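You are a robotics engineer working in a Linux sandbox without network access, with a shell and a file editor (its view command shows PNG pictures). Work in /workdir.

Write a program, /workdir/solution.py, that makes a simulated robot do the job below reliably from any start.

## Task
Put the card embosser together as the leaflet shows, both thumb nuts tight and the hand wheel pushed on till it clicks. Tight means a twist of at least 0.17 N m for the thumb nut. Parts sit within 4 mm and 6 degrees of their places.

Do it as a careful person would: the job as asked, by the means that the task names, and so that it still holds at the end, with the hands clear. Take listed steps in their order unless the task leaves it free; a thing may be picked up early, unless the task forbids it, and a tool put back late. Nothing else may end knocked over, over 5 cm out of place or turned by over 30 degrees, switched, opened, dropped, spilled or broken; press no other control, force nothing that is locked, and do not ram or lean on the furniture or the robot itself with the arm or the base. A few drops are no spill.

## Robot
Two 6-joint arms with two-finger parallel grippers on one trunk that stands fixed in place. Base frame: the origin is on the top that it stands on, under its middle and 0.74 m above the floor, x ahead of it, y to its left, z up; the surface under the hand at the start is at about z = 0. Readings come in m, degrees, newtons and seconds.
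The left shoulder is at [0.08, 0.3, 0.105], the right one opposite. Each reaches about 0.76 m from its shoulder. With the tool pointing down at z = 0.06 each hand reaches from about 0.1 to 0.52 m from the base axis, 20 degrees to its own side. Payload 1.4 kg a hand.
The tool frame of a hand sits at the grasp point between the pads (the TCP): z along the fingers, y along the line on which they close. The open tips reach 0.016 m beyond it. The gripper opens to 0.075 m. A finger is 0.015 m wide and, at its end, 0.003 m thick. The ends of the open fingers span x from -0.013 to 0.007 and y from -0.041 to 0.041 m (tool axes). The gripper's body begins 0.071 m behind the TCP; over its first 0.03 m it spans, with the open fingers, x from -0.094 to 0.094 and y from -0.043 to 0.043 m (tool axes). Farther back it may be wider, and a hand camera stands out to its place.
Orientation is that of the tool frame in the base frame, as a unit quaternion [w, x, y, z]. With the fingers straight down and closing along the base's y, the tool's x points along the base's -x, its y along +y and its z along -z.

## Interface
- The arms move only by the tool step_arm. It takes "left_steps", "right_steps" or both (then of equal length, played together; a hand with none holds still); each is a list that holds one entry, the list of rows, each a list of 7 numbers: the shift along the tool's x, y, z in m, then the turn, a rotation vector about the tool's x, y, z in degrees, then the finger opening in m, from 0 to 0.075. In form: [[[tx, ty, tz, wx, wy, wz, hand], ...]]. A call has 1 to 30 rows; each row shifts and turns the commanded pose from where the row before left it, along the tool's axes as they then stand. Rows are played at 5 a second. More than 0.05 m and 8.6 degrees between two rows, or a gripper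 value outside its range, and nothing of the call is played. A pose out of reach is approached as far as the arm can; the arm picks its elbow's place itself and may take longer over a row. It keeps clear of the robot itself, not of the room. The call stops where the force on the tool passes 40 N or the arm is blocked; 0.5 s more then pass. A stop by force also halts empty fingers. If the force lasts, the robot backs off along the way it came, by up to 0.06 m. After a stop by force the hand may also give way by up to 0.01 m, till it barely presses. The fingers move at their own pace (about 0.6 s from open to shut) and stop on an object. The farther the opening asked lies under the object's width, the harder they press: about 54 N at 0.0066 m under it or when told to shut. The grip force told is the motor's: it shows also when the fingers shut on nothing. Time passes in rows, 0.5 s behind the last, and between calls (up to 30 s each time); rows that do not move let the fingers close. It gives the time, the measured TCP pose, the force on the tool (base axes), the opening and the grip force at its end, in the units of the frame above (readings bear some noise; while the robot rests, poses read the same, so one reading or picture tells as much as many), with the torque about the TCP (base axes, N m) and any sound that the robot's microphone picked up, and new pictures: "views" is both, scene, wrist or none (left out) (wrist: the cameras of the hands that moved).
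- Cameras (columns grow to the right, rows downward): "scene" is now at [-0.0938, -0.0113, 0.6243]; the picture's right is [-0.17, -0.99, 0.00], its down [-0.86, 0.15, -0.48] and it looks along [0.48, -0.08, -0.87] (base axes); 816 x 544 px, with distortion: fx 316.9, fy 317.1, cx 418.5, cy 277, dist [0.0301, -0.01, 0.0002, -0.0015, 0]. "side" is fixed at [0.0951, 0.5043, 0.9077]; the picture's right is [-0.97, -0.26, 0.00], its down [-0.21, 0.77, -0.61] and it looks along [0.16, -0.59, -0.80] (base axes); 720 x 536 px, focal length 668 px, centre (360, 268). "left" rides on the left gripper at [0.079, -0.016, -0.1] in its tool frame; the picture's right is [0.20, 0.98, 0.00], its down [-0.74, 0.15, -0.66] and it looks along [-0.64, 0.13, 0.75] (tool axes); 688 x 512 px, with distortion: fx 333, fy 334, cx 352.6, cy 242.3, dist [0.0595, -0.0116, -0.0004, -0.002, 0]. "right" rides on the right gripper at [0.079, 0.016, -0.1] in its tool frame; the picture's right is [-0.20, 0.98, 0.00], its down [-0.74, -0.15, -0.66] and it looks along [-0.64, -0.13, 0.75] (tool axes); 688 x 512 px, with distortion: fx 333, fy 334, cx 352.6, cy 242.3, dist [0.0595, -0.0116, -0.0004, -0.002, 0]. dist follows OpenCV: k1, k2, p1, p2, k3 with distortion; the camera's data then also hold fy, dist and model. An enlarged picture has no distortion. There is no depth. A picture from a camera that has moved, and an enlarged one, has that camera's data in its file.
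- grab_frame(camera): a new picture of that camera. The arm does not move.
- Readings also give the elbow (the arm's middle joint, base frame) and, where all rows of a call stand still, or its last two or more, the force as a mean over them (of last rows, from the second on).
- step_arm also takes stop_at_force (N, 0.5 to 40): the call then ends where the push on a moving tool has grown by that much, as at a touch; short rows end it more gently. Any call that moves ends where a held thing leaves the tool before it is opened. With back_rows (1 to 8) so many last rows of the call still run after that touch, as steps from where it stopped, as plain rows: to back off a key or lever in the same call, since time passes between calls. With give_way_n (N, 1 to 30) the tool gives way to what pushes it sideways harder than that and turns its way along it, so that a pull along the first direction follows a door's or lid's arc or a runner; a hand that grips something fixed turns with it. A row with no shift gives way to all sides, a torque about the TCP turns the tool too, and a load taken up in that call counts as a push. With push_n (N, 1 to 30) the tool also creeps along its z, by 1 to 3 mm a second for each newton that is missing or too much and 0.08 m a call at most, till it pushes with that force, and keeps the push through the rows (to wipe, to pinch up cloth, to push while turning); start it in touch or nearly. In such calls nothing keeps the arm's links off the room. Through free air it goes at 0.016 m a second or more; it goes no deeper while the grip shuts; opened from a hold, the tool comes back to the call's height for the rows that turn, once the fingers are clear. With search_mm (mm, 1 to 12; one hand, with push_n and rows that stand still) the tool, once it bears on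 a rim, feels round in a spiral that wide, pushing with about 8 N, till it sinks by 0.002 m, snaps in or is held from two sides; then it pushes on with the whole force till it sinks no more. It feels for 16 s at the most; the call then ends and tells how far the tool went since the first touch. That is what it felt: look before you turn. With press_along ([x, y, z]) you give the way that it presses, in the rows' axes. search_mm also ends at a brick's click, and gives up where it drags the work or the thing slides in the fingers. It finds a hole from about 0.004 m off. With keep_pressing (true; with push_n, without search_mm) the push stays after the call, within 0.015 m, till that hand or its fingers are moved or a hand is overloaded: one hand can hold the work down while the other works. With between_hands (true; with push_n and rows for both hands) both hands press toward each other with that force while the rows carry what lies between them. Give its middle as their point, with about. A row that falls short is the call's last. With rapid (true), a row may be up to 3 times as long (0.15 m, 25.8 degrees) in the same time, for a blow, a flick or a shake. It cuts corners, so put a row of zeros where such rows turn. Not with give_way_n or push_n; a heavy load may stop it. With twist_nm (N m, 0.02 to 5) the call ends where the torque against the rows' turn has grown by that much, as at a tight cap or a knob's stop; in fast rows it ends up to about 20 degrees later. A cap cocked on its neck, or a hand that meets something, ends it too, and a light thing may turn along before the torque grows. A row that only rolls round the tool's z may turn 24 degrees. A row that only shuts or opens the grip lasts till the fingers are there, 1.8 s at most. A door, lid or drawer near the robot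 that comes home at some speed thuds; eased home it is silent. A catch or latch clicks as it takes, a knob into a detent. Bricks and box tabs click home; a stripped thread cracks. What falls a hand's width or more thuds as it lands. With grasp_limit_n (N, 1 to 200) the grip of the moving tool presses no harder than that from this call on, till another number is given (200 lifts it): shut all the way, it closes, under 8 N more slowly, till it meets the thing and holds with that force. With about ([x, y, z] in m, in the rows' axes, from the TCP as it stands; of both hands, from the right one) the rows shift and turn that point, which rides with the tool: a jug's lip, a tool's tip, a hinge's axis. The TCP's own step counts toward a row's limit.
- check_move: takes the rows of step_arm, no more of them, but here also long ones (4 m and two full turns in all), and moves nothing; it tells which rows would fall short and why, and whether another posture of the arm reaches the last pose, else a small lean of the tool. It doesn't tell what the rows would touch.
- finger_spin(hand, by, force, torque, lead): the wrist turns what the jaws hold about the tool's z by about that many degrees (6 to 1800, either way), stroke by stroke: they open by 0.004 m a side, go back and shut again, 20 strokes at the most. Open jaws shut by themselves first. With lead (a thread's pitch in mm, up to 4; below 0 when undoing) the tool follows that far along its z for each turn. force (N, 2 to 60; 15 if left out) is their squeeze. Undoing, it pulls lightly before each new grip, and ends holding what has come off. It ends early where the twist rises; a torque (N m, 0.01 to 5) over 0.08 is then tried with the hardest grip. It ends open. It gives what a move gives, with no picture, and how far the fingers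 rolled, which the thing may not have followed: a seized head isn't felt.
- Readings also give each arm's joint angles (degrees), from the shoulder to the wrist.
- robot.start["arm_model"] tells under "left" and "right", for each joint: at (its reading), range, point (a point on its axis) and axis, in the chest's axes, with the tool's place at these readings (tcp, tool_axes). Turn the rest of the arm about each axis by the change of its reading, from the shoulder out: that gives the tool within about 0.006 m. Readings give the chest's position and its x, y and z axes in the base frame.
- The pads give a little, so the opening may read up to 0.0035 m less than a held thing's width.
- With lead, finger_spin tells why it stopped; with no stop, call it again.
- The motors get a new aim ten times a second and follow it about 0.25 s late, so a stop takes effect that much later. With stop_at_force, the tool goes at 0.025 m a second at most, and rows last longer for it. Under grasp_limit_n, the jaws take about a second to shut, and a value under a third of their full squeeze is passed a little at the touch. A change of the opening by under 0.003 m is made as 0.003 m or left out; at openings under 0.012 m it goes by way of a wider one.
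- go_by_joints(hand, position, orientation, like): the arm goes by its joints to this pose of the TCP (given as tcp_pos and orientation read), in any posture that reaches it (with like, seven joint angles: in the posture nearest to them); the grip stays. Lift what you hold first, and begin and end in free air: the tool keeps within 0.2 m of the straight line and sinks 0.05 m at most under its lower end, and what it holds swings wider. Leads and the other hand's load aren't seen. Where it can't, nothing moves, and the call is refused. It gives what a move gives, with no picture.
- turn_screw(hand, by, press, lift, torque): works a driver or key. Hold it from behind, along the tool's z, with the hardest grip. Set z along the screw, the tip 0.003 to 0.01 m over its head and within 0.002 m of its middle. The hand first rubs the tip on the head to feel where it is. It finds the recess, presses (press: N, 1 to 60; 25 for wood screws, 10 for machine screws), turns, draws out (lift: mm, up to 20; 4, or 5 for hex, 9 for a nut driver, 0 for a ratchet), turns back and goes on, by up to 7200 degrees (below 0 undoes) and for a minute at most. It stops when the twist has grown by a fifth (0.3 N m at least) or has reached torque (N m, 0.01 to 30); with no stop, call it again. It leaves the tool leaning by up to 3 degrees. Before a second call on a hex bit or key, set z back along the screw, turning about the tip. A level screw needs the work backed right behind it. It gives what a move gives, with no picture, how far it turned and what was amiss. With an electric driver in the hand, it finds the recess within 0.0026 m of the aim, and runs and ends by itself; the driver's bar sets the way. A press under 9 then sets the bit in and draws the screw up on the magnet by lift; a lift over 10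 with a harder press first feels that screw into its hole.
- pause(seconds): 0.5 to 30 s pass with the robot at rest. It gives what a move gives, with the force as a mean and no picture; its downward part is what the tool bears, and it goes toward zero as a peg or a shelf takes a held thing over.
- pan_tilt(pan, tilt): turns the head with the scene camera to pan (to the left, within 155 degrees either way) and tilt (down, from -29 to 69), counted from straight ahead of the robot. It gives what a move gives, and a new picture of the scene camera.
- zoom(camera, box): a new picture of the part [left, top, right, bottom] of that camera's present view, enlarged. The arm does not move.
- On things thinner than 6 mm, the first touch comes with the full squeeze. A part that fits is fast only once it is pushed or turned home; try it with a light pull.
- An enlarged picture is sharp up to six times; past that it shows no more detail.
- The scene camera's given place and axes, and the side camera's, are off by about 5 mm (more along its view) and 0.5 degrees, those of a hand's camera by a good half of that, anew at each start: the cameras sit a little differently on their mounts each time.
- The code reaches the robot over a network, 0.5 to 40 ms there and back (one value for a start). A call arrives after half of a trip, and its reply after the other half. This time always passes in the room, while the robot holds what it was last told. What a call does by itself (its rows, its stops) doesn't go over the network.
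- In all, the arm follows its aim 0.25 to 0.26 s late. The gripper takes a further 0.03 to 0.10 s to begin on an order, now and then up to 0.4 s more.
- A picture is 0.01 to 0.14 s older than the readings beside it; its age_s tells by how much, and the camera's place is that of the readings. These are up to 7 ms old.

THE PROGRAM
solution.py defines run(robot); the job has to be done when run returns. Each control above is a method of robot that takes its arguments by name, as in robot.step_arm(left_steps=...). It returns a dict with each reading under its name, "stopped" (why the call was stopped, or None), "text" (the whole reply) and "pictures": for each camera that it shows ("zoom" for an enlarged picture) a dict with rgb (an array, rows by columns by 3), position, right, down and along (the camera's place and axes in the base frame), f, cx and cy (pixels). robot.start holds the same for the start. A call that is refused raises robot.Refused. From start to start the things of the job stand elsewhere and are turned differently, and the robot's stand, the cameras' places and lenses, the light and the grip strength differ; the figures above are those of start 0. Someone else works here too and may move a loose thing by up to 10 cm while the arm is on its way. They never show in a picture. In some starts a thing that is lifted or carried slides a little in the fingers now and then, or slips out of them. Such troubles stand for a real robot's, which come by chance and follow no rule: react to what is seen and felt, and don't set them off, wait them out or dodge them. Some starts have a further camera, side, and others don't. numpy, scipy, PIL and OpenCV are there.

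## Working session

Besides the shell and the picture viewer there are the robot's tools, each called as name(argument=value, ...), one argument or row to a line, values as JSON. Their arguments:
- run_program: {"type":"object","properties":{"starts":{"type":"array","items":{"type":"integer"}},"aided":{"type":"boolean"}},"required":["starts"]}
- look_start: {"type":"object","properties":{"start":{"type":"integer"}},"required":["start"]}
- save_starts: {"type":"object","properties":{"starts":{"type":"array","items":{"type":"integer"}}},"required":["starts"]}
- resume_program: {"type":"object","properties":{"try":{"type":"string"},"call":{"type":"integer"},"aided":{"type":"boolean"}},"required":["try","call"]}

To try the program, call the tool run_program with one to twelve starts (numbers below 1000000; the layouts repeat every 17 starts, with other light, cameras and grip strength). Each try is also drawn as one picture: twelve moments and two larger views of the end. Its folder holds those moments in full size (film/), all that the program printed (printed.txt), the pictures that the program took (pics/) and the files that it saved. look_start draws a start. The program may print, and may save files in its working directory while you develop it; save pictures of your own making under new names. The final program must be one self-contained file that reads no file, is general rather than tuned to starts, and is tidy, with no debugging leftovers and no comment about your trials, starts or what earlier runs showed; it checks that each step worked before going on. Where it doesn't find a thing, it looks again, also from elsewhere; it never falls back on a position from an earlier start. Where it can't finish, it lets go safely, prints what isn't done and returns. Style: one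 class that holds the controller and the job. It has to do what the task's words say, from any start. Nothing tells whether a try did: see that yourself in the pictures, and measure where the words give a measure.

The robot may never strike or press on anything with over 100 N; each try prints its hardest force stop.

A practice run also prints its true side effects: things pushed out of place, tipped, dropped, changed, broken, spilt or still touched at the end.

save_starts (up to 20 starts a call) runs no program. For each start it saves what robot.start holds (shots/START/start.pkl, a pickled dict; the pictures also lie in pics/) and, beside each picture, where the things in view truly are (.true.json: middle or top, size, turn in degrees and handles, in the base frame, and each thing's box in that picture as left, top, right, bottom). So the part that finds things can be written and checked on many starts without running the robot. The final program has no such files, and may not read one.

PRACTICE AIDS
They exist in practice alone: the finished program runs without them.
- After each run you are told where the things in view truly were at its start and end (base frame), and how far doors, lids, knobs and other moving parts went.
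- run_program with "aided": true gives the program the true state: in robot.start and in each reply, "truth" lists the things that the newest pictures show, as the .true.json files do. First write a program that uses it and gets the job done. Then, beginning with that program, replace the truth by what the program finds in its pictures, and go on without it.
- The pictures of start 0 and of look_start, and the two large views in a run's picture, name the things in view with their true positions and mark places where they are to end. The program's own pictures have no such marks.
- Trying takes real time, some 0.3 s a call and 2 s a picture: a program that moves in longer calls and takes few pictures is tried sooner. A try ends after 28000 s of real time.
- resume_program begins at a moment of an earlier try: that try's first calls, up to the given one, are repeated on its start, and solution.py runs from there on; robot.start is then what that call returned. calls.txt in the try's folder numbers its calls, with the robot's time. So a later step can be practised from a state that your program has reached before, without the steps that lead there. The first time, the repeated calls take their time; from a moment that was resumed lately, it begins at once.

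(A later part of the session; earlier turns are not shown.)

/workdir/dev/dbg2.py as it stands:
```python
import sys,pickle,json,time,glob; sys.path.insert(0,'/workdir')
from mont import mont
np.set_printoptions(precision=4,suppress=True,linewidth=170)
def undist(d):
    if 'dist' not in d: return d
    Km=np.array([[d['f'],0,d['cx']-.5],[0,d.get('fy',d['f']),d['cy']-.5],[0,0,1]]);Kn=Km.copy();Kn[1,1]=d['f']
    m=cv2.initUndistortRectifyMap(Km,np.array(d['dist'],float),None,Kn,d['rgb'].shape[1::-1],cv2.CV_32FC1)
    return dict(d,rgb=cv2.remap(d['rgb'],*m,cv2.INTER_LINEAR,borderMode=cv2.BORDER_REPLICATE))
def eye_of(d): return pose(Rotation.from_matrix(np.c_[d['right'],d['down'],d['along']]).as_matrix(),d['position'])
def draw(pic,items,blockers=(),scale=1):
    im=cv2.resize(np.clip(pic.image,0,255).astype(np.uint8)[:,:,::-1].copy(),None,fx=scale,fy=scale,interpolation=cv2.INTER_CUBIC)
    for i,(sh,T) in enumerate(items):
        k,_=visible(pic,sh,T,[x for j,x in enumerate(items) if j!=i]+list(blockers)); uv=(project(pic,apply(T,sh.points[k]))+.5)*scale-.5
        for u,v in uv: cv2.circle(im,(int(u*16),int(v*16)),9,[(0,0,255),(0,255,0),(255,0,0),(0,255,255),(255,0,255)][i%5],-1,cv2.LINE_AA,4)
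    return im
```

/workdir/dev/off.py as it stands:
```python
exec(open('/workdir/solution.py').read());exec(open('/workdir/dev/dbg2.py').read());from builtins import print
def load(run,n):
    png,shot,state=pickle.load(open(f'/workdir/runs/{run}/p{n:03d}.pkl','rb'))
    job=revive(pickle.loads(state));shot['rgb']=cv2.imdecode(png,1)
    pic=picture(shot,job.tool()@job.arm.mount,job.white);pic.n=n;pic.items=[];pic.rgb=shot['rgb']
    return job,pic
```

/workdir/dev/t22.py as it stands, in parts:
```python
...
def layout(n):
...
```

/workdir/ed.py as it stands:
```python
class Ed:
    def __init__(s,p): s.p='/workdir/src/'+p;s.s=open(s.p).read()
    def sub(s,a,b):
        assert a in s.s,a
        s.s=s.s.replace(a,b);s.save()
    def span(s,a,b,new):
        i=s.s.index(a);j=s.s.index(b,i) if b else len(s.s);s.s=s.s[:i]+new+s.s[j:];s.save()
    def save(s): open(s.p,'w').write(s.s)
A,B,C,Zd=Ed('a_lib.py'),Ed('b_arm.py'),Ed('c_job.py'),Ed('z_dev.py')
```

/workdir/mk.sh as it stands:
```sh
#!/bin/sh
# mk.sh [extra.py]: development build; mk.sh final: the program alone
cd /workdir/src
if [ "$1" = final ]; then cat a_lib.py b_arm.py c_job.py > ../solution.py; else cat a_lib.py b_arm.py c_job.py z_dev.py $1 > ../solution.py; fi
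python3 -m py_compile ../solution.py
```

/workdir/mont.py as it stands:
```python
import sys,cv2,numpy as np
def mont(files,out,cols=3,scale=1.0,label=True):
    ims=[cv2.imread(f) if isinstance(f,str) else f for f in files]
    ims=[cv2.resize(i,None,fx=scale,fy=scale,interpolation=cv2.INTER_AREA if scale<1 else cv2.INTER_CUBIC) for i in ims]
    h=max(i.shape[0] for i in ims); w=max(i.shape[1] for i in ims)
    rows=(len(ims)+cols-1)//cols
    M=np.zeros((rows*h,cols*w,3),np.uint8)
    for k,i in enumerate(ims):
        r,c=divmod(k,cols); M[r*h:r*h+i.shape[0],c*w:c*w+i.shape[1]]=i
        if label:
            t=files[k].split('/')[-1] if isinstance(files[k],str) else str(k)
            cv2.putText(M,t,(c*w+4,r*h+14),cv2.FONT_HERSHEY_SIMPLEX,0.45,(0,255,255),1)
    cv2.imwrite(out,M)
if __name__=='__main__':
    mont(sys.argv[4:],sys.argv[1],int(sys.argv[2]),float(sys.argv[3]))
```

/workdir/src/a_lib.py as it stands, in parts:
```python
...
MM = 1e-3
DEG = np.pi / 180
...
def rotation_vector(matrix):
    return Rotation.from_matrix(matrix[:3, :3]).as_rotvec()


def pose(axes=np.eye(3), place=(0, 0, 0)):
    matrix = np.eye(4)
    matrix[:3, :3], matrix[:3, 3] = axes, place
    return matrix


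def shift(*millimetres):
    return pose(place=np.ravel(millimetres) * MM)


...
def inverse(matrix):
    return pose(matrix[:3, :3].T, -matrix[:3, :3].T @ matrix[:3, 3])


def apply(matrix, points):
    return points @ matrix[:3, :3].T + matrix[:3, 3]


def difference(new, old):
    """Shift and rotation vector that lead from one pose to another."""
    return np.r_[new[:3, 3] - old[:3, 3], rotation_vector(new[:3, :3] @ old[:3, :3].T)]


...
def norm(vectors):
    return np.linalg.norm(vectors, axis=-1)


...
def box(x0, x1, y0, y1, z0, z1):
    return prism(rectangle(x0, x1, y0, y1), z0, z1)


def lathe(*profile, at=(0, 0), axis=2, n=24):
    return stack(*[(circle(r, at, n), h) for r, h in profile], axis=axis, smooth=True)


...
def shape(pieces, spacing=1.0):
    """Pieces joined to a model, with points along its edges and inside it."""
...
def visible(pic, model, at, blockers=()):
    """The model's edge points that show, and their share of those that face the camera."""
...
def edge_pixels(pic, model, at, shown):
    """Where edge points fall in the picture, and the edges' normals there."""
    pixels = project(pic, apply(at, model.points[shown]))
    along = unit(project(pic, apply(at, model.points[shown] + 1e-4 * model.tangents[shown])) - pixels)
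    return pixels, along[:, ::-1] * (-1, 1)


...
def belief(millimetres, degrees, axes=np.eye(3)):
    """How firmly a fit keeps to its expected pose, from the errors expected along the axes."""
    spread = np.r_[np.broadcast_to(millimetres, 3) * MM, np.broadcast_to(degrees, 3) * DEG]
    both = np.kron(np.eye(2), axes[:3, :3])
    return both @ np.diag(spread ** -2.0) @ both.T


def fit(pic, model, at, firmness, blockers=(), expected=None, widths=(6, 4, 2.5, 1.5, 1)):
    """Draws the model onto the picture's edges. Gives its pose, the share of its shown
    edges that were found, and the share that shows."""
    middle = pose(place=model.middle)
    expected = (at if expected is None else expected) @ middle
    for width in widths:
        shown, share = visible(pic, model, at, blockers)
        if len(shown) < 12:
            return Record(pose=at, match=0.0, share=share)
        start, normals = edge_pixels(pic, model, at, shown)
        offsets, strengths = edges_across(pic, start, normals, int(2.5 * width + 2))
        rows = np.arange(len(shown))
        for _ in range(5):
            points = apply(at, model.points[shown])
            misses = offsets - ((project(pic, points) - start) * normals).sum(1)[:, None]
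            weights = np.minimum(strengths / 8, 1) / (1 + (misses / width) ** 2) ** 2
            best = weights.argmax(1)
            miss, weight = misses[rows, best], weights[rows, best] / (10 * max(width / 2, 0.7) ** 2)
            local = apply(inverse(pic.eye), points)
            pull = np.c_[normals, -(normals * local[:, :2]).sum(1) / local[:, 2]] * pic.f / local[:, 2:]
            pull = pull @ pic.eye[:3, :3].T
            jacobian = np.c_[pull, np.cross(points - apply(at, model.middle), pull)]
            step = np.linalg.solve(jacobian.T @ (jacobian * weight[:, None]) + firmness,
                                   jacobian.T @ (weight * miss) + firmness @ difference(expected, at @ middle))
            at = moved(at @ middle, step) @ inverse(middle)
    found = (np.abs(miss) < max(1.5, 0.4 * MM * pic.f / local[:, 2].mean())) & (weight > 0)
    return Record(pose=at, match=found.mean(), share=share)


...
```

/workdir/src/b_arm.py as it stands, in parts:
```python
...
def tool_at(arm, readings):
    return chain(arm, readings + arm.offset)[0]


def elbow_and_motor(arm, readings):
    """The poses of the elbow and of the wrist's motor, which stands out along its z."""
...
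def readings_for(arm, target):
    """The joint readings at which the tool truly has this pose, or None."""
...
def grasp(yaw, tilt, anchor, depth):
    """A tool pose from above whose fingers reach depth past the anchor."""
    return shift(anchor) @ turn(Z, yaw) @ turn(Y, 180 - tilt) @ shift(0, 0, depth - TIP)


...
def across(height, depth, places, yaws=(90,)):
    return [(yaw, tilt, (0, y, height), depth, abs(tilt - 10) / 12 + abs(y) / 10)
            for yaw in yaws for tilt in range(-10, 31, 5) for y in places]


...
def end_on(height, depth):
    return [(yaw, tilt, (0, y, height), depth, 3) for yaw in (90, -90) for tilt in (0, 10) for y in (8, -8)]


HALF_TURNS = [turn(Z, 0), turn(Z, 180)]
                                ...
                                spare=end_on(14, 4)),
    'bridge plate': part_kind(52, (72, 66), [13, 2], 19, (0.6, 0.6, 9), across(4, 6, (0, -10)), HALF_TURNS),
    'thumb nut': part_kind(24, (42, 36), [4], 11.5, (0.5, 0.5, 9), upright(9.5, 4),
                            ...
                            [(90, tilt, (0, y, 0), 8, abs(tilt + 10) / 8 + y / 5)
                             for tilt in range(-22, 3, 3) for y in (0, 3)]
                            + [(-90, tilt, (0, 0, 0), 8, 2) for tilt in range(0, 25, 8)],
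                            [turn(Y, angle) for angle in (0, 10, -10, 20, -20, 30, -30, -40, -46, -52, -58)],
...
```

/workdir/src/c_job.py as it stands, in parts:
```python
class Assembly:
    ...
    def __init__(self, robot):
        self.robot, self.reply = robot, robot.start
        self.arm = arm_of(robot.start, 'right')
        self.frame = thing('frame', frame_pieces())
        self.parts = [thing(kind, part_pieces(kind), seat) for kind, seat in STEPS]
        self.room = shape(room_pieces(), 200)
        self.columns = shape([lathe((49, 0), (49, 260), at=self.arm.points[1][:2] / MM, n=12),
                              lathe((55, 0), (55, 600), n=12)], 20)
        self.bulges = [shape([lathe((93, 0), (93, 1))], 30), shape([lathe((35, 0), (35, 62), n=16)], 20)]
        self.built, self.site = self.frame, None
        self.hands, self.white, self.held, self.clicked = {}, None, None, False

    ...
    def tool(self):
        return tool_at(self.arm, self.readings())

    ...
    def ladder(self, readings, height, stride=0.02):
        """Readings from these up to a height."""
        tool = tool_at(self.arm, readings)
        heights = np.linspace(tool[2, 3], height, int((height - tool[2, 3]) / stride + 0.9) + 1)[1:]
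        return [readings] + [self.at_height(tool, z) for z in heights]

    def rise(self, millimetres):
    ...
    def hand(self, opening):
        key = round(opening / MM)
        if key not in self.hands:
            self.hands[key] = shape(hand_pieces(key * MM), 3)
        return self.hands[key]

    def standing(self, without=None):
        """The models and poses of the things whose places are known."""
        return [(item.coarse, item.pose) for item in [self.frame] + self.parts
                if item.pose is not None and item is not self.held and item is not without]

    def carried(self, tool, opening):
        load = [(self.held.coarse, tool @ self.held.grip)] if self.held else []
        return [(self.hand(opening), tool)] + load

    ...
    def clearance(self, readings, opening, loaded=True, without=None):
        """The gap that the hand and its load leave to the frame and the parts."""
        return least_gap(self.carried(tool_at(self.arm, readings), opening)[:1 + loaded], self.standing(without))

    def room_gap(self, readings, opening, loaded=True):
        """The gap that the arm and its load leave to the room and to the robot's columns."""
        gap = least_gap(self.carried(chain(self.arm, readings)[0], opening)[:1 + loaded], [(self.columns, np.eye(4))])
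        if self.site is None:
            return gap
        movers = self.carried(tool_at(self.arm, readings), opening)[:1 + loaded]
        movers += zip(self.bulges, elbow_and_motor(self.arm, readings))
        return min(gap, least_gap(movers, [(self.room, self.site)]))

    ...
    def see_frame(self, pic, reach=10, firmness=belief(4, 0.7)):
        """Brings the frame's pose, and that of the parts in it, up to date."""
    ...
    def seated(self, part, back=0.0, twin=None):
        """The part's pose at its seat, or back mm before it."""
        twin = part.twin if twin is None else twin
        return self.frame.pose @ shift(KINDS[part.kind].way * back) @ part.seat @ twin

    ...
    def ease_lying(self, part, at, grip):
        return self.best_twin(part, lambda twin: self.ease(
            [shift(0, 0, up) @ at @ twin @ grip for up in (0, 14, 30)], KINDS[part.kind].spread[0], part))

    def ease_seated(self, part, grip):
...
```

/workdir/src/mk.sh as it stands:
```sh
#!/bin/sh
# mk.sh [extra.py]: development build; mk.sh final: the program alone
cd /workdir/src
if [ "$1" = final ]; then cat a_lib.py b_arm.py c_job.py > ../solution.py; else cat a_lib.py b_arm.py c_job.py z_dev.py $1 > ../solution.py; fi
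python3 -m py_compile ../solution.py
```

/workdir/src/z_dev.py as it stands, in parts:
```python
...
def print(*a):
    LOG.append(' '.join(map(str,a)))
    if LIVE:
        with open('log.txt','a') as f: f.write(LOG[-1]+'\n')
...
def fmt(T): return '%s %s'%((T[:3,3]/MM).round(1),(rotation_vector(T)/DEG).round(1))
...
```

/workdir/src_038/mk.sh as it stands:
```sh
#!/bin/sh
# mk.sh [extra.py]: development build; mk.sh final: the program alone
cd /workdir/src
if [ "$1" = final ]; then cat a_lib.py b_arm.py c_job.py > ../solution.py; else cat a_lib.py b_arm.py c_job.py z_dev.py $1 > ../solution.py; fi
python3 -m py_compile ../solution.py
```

View /workdir/v/a.png

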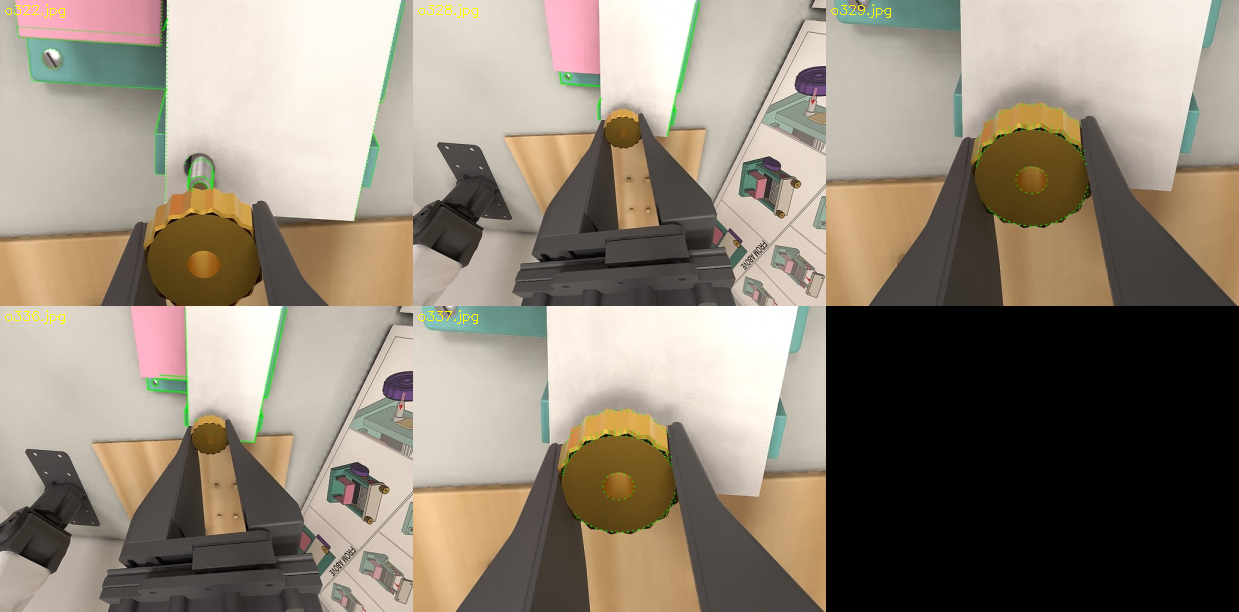

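View /workdir/v/b.png

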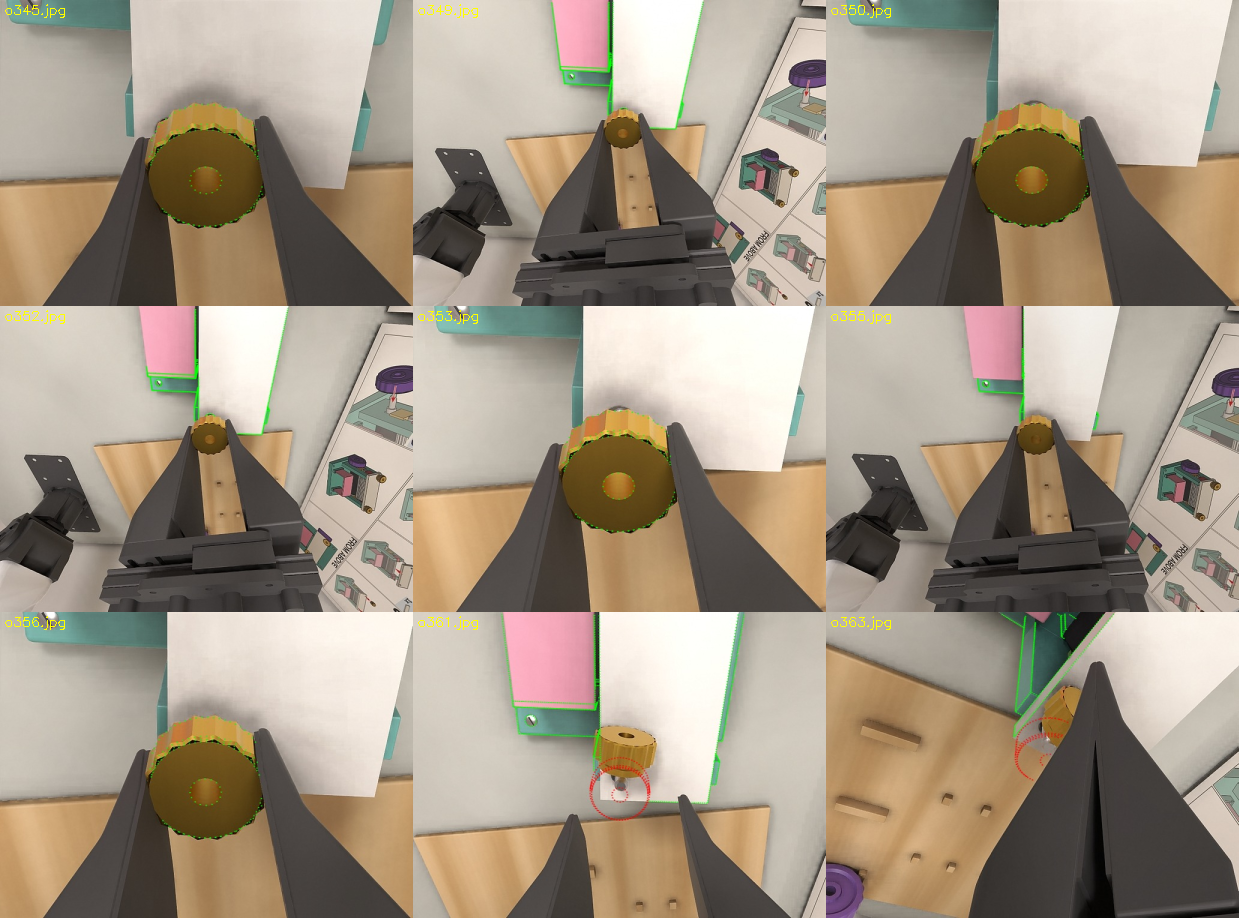

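```bash
cd /workdir && cp -r src src_042 && python3 - <<'E'
from ed import *
A.sub("""            return Record(pose=at, match=0.0, share=share)
""","""            return Record(pose=at, match=0.0, share=share, firmness=firmness)
""")
A.sub("""            step = np.linalg.solve(jacobian.T @ (jacobian * weight[:, None]) + firmness,
                                   jacobian.T @ (weight * miss) + firmness @ difference(expected, at @ middle))
""","""            both = jacobian.T @ (jacobian * weight[:, None]) + firmness
            step = np.linalg.solve(both, jacobian.T @ (weight * miss) + firmness @ difference(expected, at @ middle))
""")
A.sub("return Record(pose=at, match=found.mean(), share=share)","return Record(pose=at, match=found.mean(), share=share, firmness=both)")
E
./mk.sh; cd dev; cat > t54.py <<'E'
exec(open('/workdir/dev/off.py').read())
run=sys.argv[1];a,b=map(int,sys.argv[2:4])
for f in sorted(glob.glob(f'../runs/{run}/p*.pkl')):
    n=int(f[-7:-4])
    if not a<=n<=b: continue
    j,pic=load(run,n)
    if j.site is None or norm(j.tool()[:2,3]-j.site[:2,3])>.12: continue
    old=j.frame.pose.copy()
    f=j.see_frame(pic,firmness=belief(20,0.7))
    if not f: print(n,'none');continue
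    cov=np.linalg.inv(f.firmness);w,v=np.linalg.eigh(cov[:3,:3])
    print(n,j.held and j.held.kind,'f%.0f match %.2f share %.2f'%(pic.f,f.match,f.share),'sd',np.sqrt(w)/MM,'dir',v[:,2],fmt(inverse(j.site)@f.pose),'tool',(apply(inverse(j.site),j.tool()[:3,3])/MM).round())
E
python3 t54.py 042_start23 20 262 2>&1 | cut -c1-200
```

```text
32 feed table f342 match 0.90 share 0.44 sd [0.0272 0.0538 0.1367] dir [-0.4155 -0.2483  0.875 ] [-1.4  1.5 -0.1] [0.3 0.2 0.1] tool [-55.  -1.  93.]
35 feed table f342 match 0.88 share 0.42 sd [0.0251 0.0531 0.1212] dir [-0.4439 -0.2658  0.8557] [-1.3  0.7  0.5] [0.3 0.1 0. ] tool [-55.  -0.  76.]
37 feed table f342 match 0.89 share 0.42 sd [0.0259 0.0531 0.1218] dir [-0.4395 -0.2673  0.8575] [-1.2  1.   0.3] [ 0.3  0.1 -0.1] tool [-54.  -0.  80.]
39 feed table f342 match 0.87 share 0.43 sd [0.024  0.0524 0.1267] dir [-0.4277 -0.2594  0.8659] [-1.5  0.5 -0.5] [0.2 0.1 0. ] tool [-55.  -1.  66.]
44 None f491 match 0.89 share 0.40 sd [0.026  0.0446 0.1223] dir [-0.2853 -0.2881  0.9141] [-1.1  1.5  0.8] [0.3 0.  0.1] tool [-55.  -0.  95.]
46 None f342 match 0.94 share 0.62 sd [0.0453 0.0607 0.1891] dir [-0.2949  0.0818  0.952 ] [-0.2 -0.9 -1.4] [-0.2  0.  -0.1] tool [-34.  -2. 161.]
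60 rubber roller f342 match 0.88 share 0.23 sd [0.0606 0.0859 0.2258] dir [-0.0656  0.6738 -0.736 ] [-1.1  1.1 -0.9] [ 0.3 -0.1 -0.1] tool [  1.  -5. 127.]
63 rubber roller f342 match 0.88 share 0.28 sd [0.0552 0.0702 0.1864] dir [-0.0362  0.6895 -0.7234] [-1.5  2.2 -0.7] [ 0.3 -0.1 -0. ] tool [  0.  -2. 115.]
65 rubber roller f342 match 0.89 share 0.23 sd [0.0593 0.0991 0.1575] dir [-0.0393 -0.5295  0.8474] [-1.9  1.9 -1.5] [ 0.2 -0.  -0. ] tool [  0.  -2. 108.]
71 None f637 match 0.88 share 0.41 sd [0.0279 0.0403 0.1638] dir [ 0.0184  0.625  -0.7804] [-1.8  2.1 -1.8] [0.2 0.1 0.1] tool [ -1.  -1. 141.]
83 bearing block f650 match 0.91 share 0.18 sd [0.0437 0.0872 0.5944] dir [-0.502   0.0972  0.8594] [ 0.4 -0.8 -1.8] [-0.  -0.1 -0.1] tool [ -5. -59. 144.]
86 bearing block f652 match 0.94 share 0.17 sd [0.0378 0.0889 0.5519] dir [-0.556   0.0976  0.8254] [ 0.2 -0.9 -1.7] [-0.  -0.1 -0.1] tool [ -3. -61. 128.]
88 bearing block f650 match 0.95 share 0.16 sd [0.0382 0.0884 0.5538] dir [-0.5599  0.0928  0.8234] [-0.3 -0.7 -1.5] [-0.1 -0.  -0.1] tool [ -3. -61. 128.]
90 bearing block f650 match 0.90 share 0.18 sd [0.0345 0.0868 0.4886] dir [-0.5716  0.1069  0.8135] [-0.8 -0.6 -2.8] [-0.2  0.   0. ] tool [ -3. -61. 121.]
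94 bearing block f650 match 0.95 share 0.16 sd [0.0379 0.0882 0.5763] dir [-0.5702  0.086   0.817 ] [-0.2 -0.7 -1.8] [-0.1 -0.  -0. ] tool [ -4. -61. 130.]
96 bearing block f650 match 0.94 share 0.16 sd [0.0396 0.0894 0.5871] dir [-0.5559  0.0933  0.826 ] [-0.2 -0.4 -1.7] [-0.1 -0.  -0.1] tool [ -3. -60. 131.]
98 bearing block f650 match 0.94 share 0.16 sd [0.0391 0.0894 0.5758] dir [-0.5578  0.0968  0.8243] [ 0.2 -0.5 -1.7] [-0.1 -0.1 -0.1] tool [ -4. -60. 130.]
100 bearing block f650 match 0.89 share 0.20 sd [0.0328 0.0791 0.4343] dir [-0.5796  0.1311  0.8043] [-0.5 -0.5 -2.8] [-0.1  0.  -0. ] tool [ -3. -60. 114.]
106 None f807 match 0.92 share 0.26 sd [0.0252 0.0481 0.2709] dir [-0.4129  0.0964  0.9056] [-1.1  0.5 -1.5] [-0.1  0.1 -0. ] tool [ -3. -59. 152.]
118 bearing block f640 match 0.89 share 0.21 sd [0.0365 0.056  0.3197] dir [-0.4085  0.0531  0.9112] [0.2 1.5 0.6] [ 0.3  0.1 -0.1] tool [ -3.  61. 145.]
121 bearing block f641 match 0.87 share 0.21 sd [0.0311 0.0757 0.2732] dir [-0.4776  0.0781  0.8751] [-0.   1.5  0.4] [ 0.4 -0.1 -0.2] tool [ -2.  60. 129.]
124 bearing block f641 match 0.87 share 0.22 sd [0.0295 0.0733 0.2677] dir [-0.544   0.1001  0.8331] [-0.5  1.  -0.8] [ 0.4  0.1 -0.1] tool [ -1.  60. 116.]
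130 None f802 match 0.91 share 0.31 sd [0.0228 0.0458 0.2272] dir [-0.4734  0.0879  0.8764] [ 0.2  1.7 -1.1] [0.4 0.1 0. ] tool [ -3.  63. 155.]
144 fluted roller f342 match 0.83 share 0.32 sd [0.0546 0.0813 0.2364] dir [-0.0476  0.5109 -0.8583] [ 0.3  0.8 -0.2] [ 0.4 -0.2 -0.1] tool [ -0.  -2. 127.]
147 fluted roller f342 match 0.80 share 0.34 sd [0.0531 0.0747 0.1772] dir [-0.0602 -0.4945  0.8671] [ 0.2  0.7 -0.1] [ 0.4 -0.2 -0.1] tool [ -2.  -4. 117.]
149 fluted roller f342 match 0.91 share 0.23 sd [0.055  0.114  0.1758] dir [-0.0502 -0.1636  0.9852] [-0.3  0.8 -1.6] [ 0.2 -0.1 -0.1] tool [ -2.  -3. 110.]
154 None f540 match 0.89 share 0.31 sd [0.0399 0.0523 0.2328] dir [ 0.1225  0.5519 -0.8248] [-0.9  2.  -1.3] [0.3 0.  0.1] tool [ -0.  -2. 144.]
166 pressure block f673 match 0.86 share 0.17 sd [0.044  0.1827 0.5743] dir [-0.2694  0.1105  0.9567] [-0.6 -1.2 -2. ] [-0.2 -0.2  0.1] tool [ -1. -58. 146.]
169 pressure block f673 match 0.89 share 0.16 sd [0.0361 0.1739 0.4165] dir [-0.3996  0.1147  0.9095] [-0.6 -0.8 -1.6] [-0.2 -0.2 -0.1] tool [ -2. -61. 129.]
171 pressure block f673 match 0.88 share 0.16 sd [0.0366 0.1736 0.4132] dir [-0.4163  0.1174  0.9016] [-0.6 -0.6 -1.6] [-0.1 -0.3 -0. ] tool [ -2. -61. 129.]
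173 pressure block f676 match 0.84 share 0.22 sd [0.0336 0.1194 0.3201] dir [-0.3989  0.1381  0.9066] [-2.7 -0.8 -2.1] [-0.3  0.   0.1] tool [ -2. -60. 115.]
178 None f630 match 0.78 share 0.27 sd [0.0346 0.0578 0.3205] dir [-0.2824  0.066   0.957 ] [-1.1  0.5 -0.1] [-0.  -0.1  0.2] tool [ -3. -60. 148.]
209 pressure block f662 match 0.91 share 0.11 sd [0.0581 0.0864 0.5689] dir [-0.3918  0.0136  0.92  ] [-0.1  2.   0.5] [ 0.5 -0.1 -0. ] tool [ -5.  61. 148.]
212 pressure block f667 match 0.90 share 0.15 sd [0.0353 0.0769 0.3313] dir [-0.4313  0.0601  0.9002] [-0.   1.5 -0.4] [ 0.4  0.  -0. ] tool [ -5.  62. 129.]
214 pressure block f667 match 0.92 share 0.14 sd [0.038  0.0775 0.3351] dir [-0.4209  0.047   0.9059] [-0.3  2.  -0.3] [0.5 0.  0.1] tool [ -4.  60. 128.]
216 pressure block f670 match 0.92 share 0.11 sd [0.045  0.1194 0.457 ] dir [-0.4788  0.038   0.8771] [-0.6  2.5 -0.5] [0.5 0.1 0.1] tool [ -4.  60. 134.]
218 pressure block f667 match 0.88 share 0.15 sd [0.0364 0.0763 0.3284] dir [-0.4229  0.0519  0.9047] [-0.6  2.2 -0.3] [0.5 0.  0.1] tool [ -5.  61. 128.]
220 pressure block f667 match 0.84 share 0.14 sd [0.0341 0.1748 0.5204] dir [-0.8158  0.1093  0.5678] [-0.4  1.8 -1.1] [ 0.3 -0.2  0.3] tool [ -4.  62. 120.]
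225 None f660 match 0.83 share 0.26 sd [0.0294 0.0561 0.2923] dir [-0.3443  0.0988  0.9336] [-0.3  2.1 -0.2] [ 0.3 -0.1  0. ] tool [ -3.  65. 156.]
   see 237 frame NONE
237 none
240 bridge plate f342 match 0.75 share 0.08 sd [0.2163 0.2263 1.2137] dir [-0.2501  0.2996 -0.9207] [ 0.7  0.1 -0. ] [-0.4 -0.1 -0.2] tool [ -0.  -1. 134.]
242 bridge plate f342 match 0.78 share 0.07 sd [0.1675 0.2608 1.3903] dir [-0.2425  0.3574 -0.9019] [ 1.6 -1.   2.2] [-0.1 -0.1 -0.2] tool [  1.  -1. 138.]
244 bridge plate f342 match 0.79 share 0.07 sd [0.1332 0.2483 1.305 ] dir [-0.2545  0.4327 -0.8649] [ 2.5 -3.9  4.6] [-0.3 -0.2 -0.1] tool [  1.  -3. 137.]
246 bridge plate f342 match 0.92 share 0.03 sd [0.3546 0.6373 1.5961] dir [ 0.0612 -0.53    0.8458] [ 0.4  0.8 -0.6] [ 0.  -0.   0.1] tool [  0.  -4. 137.]
248 bridge plate f342 match 0.76 share 0.08 sd [0.1258 0.23   1.409 ] dir [-0.251  0.376 -0.892] [ 2.4 -4.2  4.8] [-0.3  0.2 -0.1] tool [  2.  -7. 140.]
   see 250 frame NONE
250 none
255 None f470 match 0.98 share 0.10 sd [0.1978 0.3307 0.8829] dir [-0.0684  0.5999 -0.7971] [ 0.5  3.2 -2.7] [ 0.1 -0.   0.3] tool [  4.  -4. 177.]
257 None f450 match 0.90 share 0.53 sd [0.0397 0.0441 0.196 ] dir [-0.1523  0.0875  0.9845] [ 0.4  0.4 -0.7] [ 0.1 -0.  -0.4] tool [-35.  -1. 160.]
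```

```bash
cd /workdir && python3 mont.py v/a.png 2 0.9 runs/042_start23/o237.jpg runs/042_start23/o244.jpg runs/042_start19/o288.jpg runs/042_start19/o294.jpg
```

```text
(no output)
```

View /workdir/v/a.png

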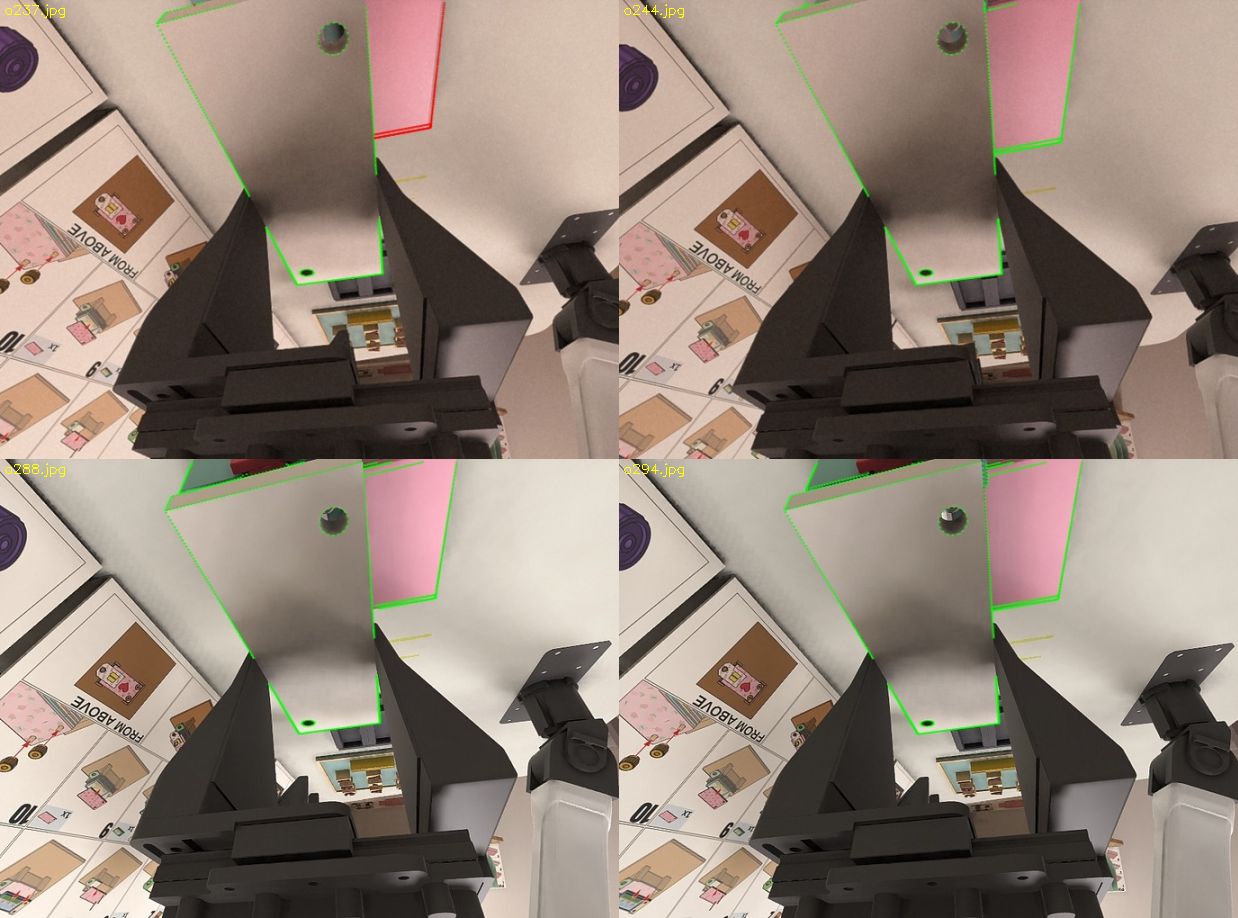

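```bash
cd /workdir/dev; cat > t55.py <<'E'
exec(open('/workdir/dev/off.py').read())
j,pic=load('042_start23',244)
j.frame.pose=j.site;p=j.held;p.twin=np.eye(4)
for q in j.parts:
    if q.fitted is not None: q.pose=j.site@q.fitted
def sd(tool,part):
    pic.eye=tool@j.arm.mount
    bl=[(j.hand(.051),tool),(p.coarse,part)]+j.standing(j.frame)
    m=j.built.model;at=j.site
    shown,share=visible(pic,m,at,bl);start,normals=edge_pixels(pic,m,at,shown)
    points=apply(at,m.points[shown]);local=apply(inverse(pic.eye),points)
    pull=np.c_[normals,-(normals*local[:,:2]).sum(1)/local[:,2]]*pic.f/local[:,2:]@pic.eye[:3,:3].T
    J=np.c_[pull,np.cross(points-apply(at,m.middle),pull)]
    cov=np.linalg.inv(J.T@J*.5/4.9+belief(20,.7))
    return '%.2f/%.2f'%(np.sqrt(np.linalg.eigvalsh(cov[:3,:3])[-1])/MM,share)
for y in (0,-10,-20,-30):
    print(y,[ (t,sd(j.seated(p,24)@grasp(90,t,(0,y,4),6),j.seated(p,24))) for t in range(-10,31,10)])
for d in ((45,0,0),(-45,0,0),(0,-30,0),(0,-50,0),(30,-30,0),(0,0,40)):
    print(d,[ (t,sd(shift(d)@j.seated(p,41)@grasp(90,t,(0,0,4),6),shift(d)@j.seated(p,41))) for t in range(-10,31,10)])
E
python3 t55.py
```

```text
0 [(-10, '0.56/0.22'), (0, '0.75/0.13'), (10, '1.61/0.07'), (20, '0.91/0.07'), (30, '0.42/0.09')]
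-10 [(-10, '0.57/0.21'), (0, '0.35/0.23'), (10, '0.35/0.16'), (20, '0.41/0.11'), (30, '0.32/0.13')]
-20 [(-10, '0.59/0.28'), (0, '0.31/0.33'), (10, '0.27/0.23'), (20, '0.29/0.19'), (30, '0.29/0.19')]
-30 [(-10, '0.52/0.34'), (0, '0.31/0.40'), (10, '0.26/0.34'), (20, '0.27/0.24'), (30, '0.27/0.29')]
(45, 0, 0) [(-10, '0.36/0.45'), (0, '0.58/0.22'), (10, '1.04/0.21'), (20, '1.06/0.18'), (30, '0.78/0.17')]
(-45, 0, 0) [(-10, '0.52/0.11'), (0, '0.46/0.13'), (10, '0.46/0.11'), (20, '0.85/0.06'), (30, '0.46/0.08')]
(0, -30, 0) [(-10, '0.93/0.21'), (0, '0.74/0.19'), (10, '0.72/0.17'), (20, '0.68/0.12'), (30, '0.70/0.07')]
(0, -50, 0) [(-10, '2.04/0.21'), (0, '0.92/0.21'), (10, '0.85/0.18'), (20, '0.63/0.17'), (30, '0.51/0.14')]
(30, -30, 0) [(-10, '0.40/0.45'), (0, '0.44/0.40'), (10, '0.50/0.32'), (20, '0.63/0.27'), (30, '0.50/0.24')]
(0, 0, 40) [(-10, '0.75/0.22'), (0, '1.23/0.09'), (10, '18.16/0.05'), (20, '2.73/0.05'), (30, '1.47/0.07')]
```

```bash
cd /workdir && python3 - <<'E'
from ed import *
# room: camera bulge
C.sub("""        self.bulges = [shape([lathe((93, 0), (93, 1))], 30), shape([lathe((35, 0), (35, 62), n=16)], 20)]
""","""        self.bulges = [shape([lathe((93, 0), (93, 1))], 30), shape([lathe((35, 0), (35, 62), n=16)], 20),
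                       shape([box(70, 110, -5, 37, -128, -94)], 10)]
""")
C.sub("""        movers = self.carried(tool_at(self.arm, readings), opening)[:1 + loaded]
        movers += zip(self.bulges, elbow_and_motor(self.arm, readings))
""","""        tool = tool_at(self.arm, readings)
        movers = self.carried(tool, opening)[:1 + loaded]
        movers += zip(self.bulges, [*elbow_and_motor(self.arm, readings), tool])
""")
B.sub("abs(tilt - 10) / 12 + abs(y) / 10)","abs(tilt - 10) / 12 + abs(y - places[0]) / 10)")
B.sub("across(4, 6, (0, -10)), HALF_TURNS)","across(4, 6, (-18, -10)), HALF_TURNS)")
B.sub("""for tilt in range(-22, 3, 3) for y in (0, 3)]
                            + [(-90, tilt, (0, 0, 0), 8, 2) for tilt in range(0, 25, 8)],""","""for tilt in range(-37, 3, 3) for y in (0, 3)]
                            + [(-90, tilt, (0, 0, 0), 8, 2) for tilt in range(0, 25, 8)],""")
B.sub("for yaw in (90, -90) for tilt in (0, 10) for y in (8, -8)]","for yaw in (90, -90) for tilt in (0, 10, -15) for y in (8, -8)]")
E
./mk.sh; cd dev; python3 t22.py 2 5 13 14 11 0
```

```text
2 S fee 3.9 rub 3.7 bea 3.9 bea -0.5>2.4 flu 4.0 pre -8.8>2.6 pre -0.5>2.2 bri 4.0 thu 3.3 (-0,-10) thu -1.4>2.6 (-0,-15) han -2.0>2.3 (90,-13) 17s
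5 S fee 4.0 rub 3.6 bea 2.1 bea -4.2>2.3 flu 4.0 pre -11.2>2.6 pre -3.6>2.2 bri 4.0 thu 3.7 (-0,5) thu 2.9 (-0,25) han 0.4 (90,-13) 8s
13 S fee 4.0 rub 3.6 bea 3.6 bea -4.5>2.3 flu 4.0 pre 2.6 pre -2.7>2.2 bri 4.0 thu 3.8 (-0,10) thu 3.4 (-0,20) han 2.3 (90,-10) 6s
14 S fee 4.0 rub 3.6 bea 3.9 bea -0.5>2.3 flu 4.0 pre -9.9>2.6 pre -0.5>2.2 bri 4.0 thu 3.3 (-0,-10) thu 3.2 (-0,-25) han -6.6>2.3 (90,-16) 14s
11 U fee 4.0 rub 3.9 bea 3.6 bea 3.1 flu 4.0 pre -8.2>2.6 pre -11.6>2.2 bri 4.0 thu 4.0 (-0,10) thu 3.8 (-0,20) han 3.3 (90,-10) 4s
0 U fee 4.0 rub 3.9 bea 3.6 bea 3.1 flu 4.0 pre 2.9 pre -12.0>2.2 bri 4.0 thu 4.0 (-0,10) thu 3.8 (-0,20) han 3.3 (90,-10) 3s
```

```bash
cd /workdir/dev; cat > t56.py <<'E'
exec(open('t22.py').read().split("if __name__")[0])
for n in map(int,sys.argv[1:]):
    j=layout(n)
    for p in j.parts[:-1]: p.pose=j.seated(p);p.fitted=p.seat
    p=j.parts[-1];print(n,fmt(p.pose))
    for yaw,ts in ((90,range(-40,0,4)),(-90,range(-20,25,10))):
      for t in ts:
        for y in (0,-3,3):
          g=grasp(yaw,t,(0,y,0),8)
          a,tw=j.ease_lying(p,p.pose,g);b,tw2=j.ease_seated(p,g)
          if y==0:
            T=p.pose@tw@g if tw is not None else None
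            T2=j.seated(p,0,tw2)@g if tw2 is not None else None
            r=T is not None and readings_for(j.arm,T);r2=T2 is not None and readings_for(j.arm,T2)
            print(yaw,t,'here %.1f there %.1f'%(a,b),'room %.1f'%(j.room_gap(r,.07,False)/MM) if r is not False and r is not None else '',(r/DEG).round() if r is not None and r is not False else '','| clear %.1f'%(j.clearance(r2,.064,False,p)/MM) if r2 is not False and r2 is not None else '',(r2/DEG).round() if r2 is not None and r2 is not False else '', (rotation_vector(tw2)/DEG).round() if tw2 is not None else '')
print(j.arm.limits/DEG)
E
python3 t56.py 14
```

```text
14 [ 305. -377.   32.] [0. 0. 1.]
90 -40 here 4.0 there -99.0 room 16.4 [ 16.  11. 131.  50. 128. -71.]   
90 -36 here 4.0 there -99.0 room 20.0 [ 14.   8. 131.  50. 125. -74.]   
90 -32 here 4.0 there -99.0 room 20.0 [ 12.   6. 131.  50. 121. -77.]   
90 -28 here 4.0 there -99.0 room 20.0 [ 10.   4. 131.  50. 118. -80.]   
90 -24 here 4.0 there -99.0 room 11.3 [  8.   2. 131.  50. 114. -82.]   
90 -20 here 2.4 there -99.0 room 2.7 [  5.  17. 114.  70. 109. -86.]   
90 -16 here -6.6 there -6.3 room -6.1 [  3.  25. 105.  80. 105. -89.] | clear 0.1 [ 73.  55.  61.  67. 149.  -6.] [  0. -58.   0.]
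90 -12 here -9.9 there -0.8 room -17.5 [ -0. -47. 181. -13. 101. -91.] | clear 0.2 [ 74.  49.  72.  55. 149. -12.] [  0. -58.   0.]
90 -8 here -9.7 there 1.7 room -25.8 [ -6. -51. 181.  -8.  92. -94.] | clear 2.6 [ 71.  45.  73.  54. 136. -19.] [  0. -46.   0.]
90 -4 here -9.2 there 1.7 room -33.5 [-13. -53. 181.  -5.  82. -98.] | clear 2.5 [ 71.  40.  81.  46. 135. -23.] [  0. -46.   0.]
-90 -20 here -9.8 there -11.1 room -108.7 [-29.  36.  90.  89.  86.  64.] | clear -19.3 [ 62.  14. 141. -28. 123. 124.] [  0. -58.   0.]
-90 -10 here -81.1 there -20.0 room -80.6 [-24.  33.  92.  87.  93.  68.] | clear -19.3 [ 66.  15. 133. -11. 134. 132.] [  0. -58.   0.]
-90 0 here -49.2 there -24.1 room -48.7 [-20.  30.  94.  85. 100.  72.] | clear -16.1 [ 47.  42.  64.  80.  83. 137.] [ 0. 10.  0.]
-90 10 here -28.5 there -30.1 room -28.0 [-15.  28.  96.  83. 108.  76.] | clear -9.5 [ 53.  44.  60.  84.  96. 143.] [0. 0. 0.]
-90 20 here -4.8 there -38.9 room -4.3 [-10.  26.  99.  82. 115.  80.] | clear -9.9 [ 58.  48.  53.  91. 109. 152.] [  0. -10.   0.]
[[-148.  -88.    2.  -88.    2. -118.]
 [ 173.  118.  175.   88.  178.  118.]]
```

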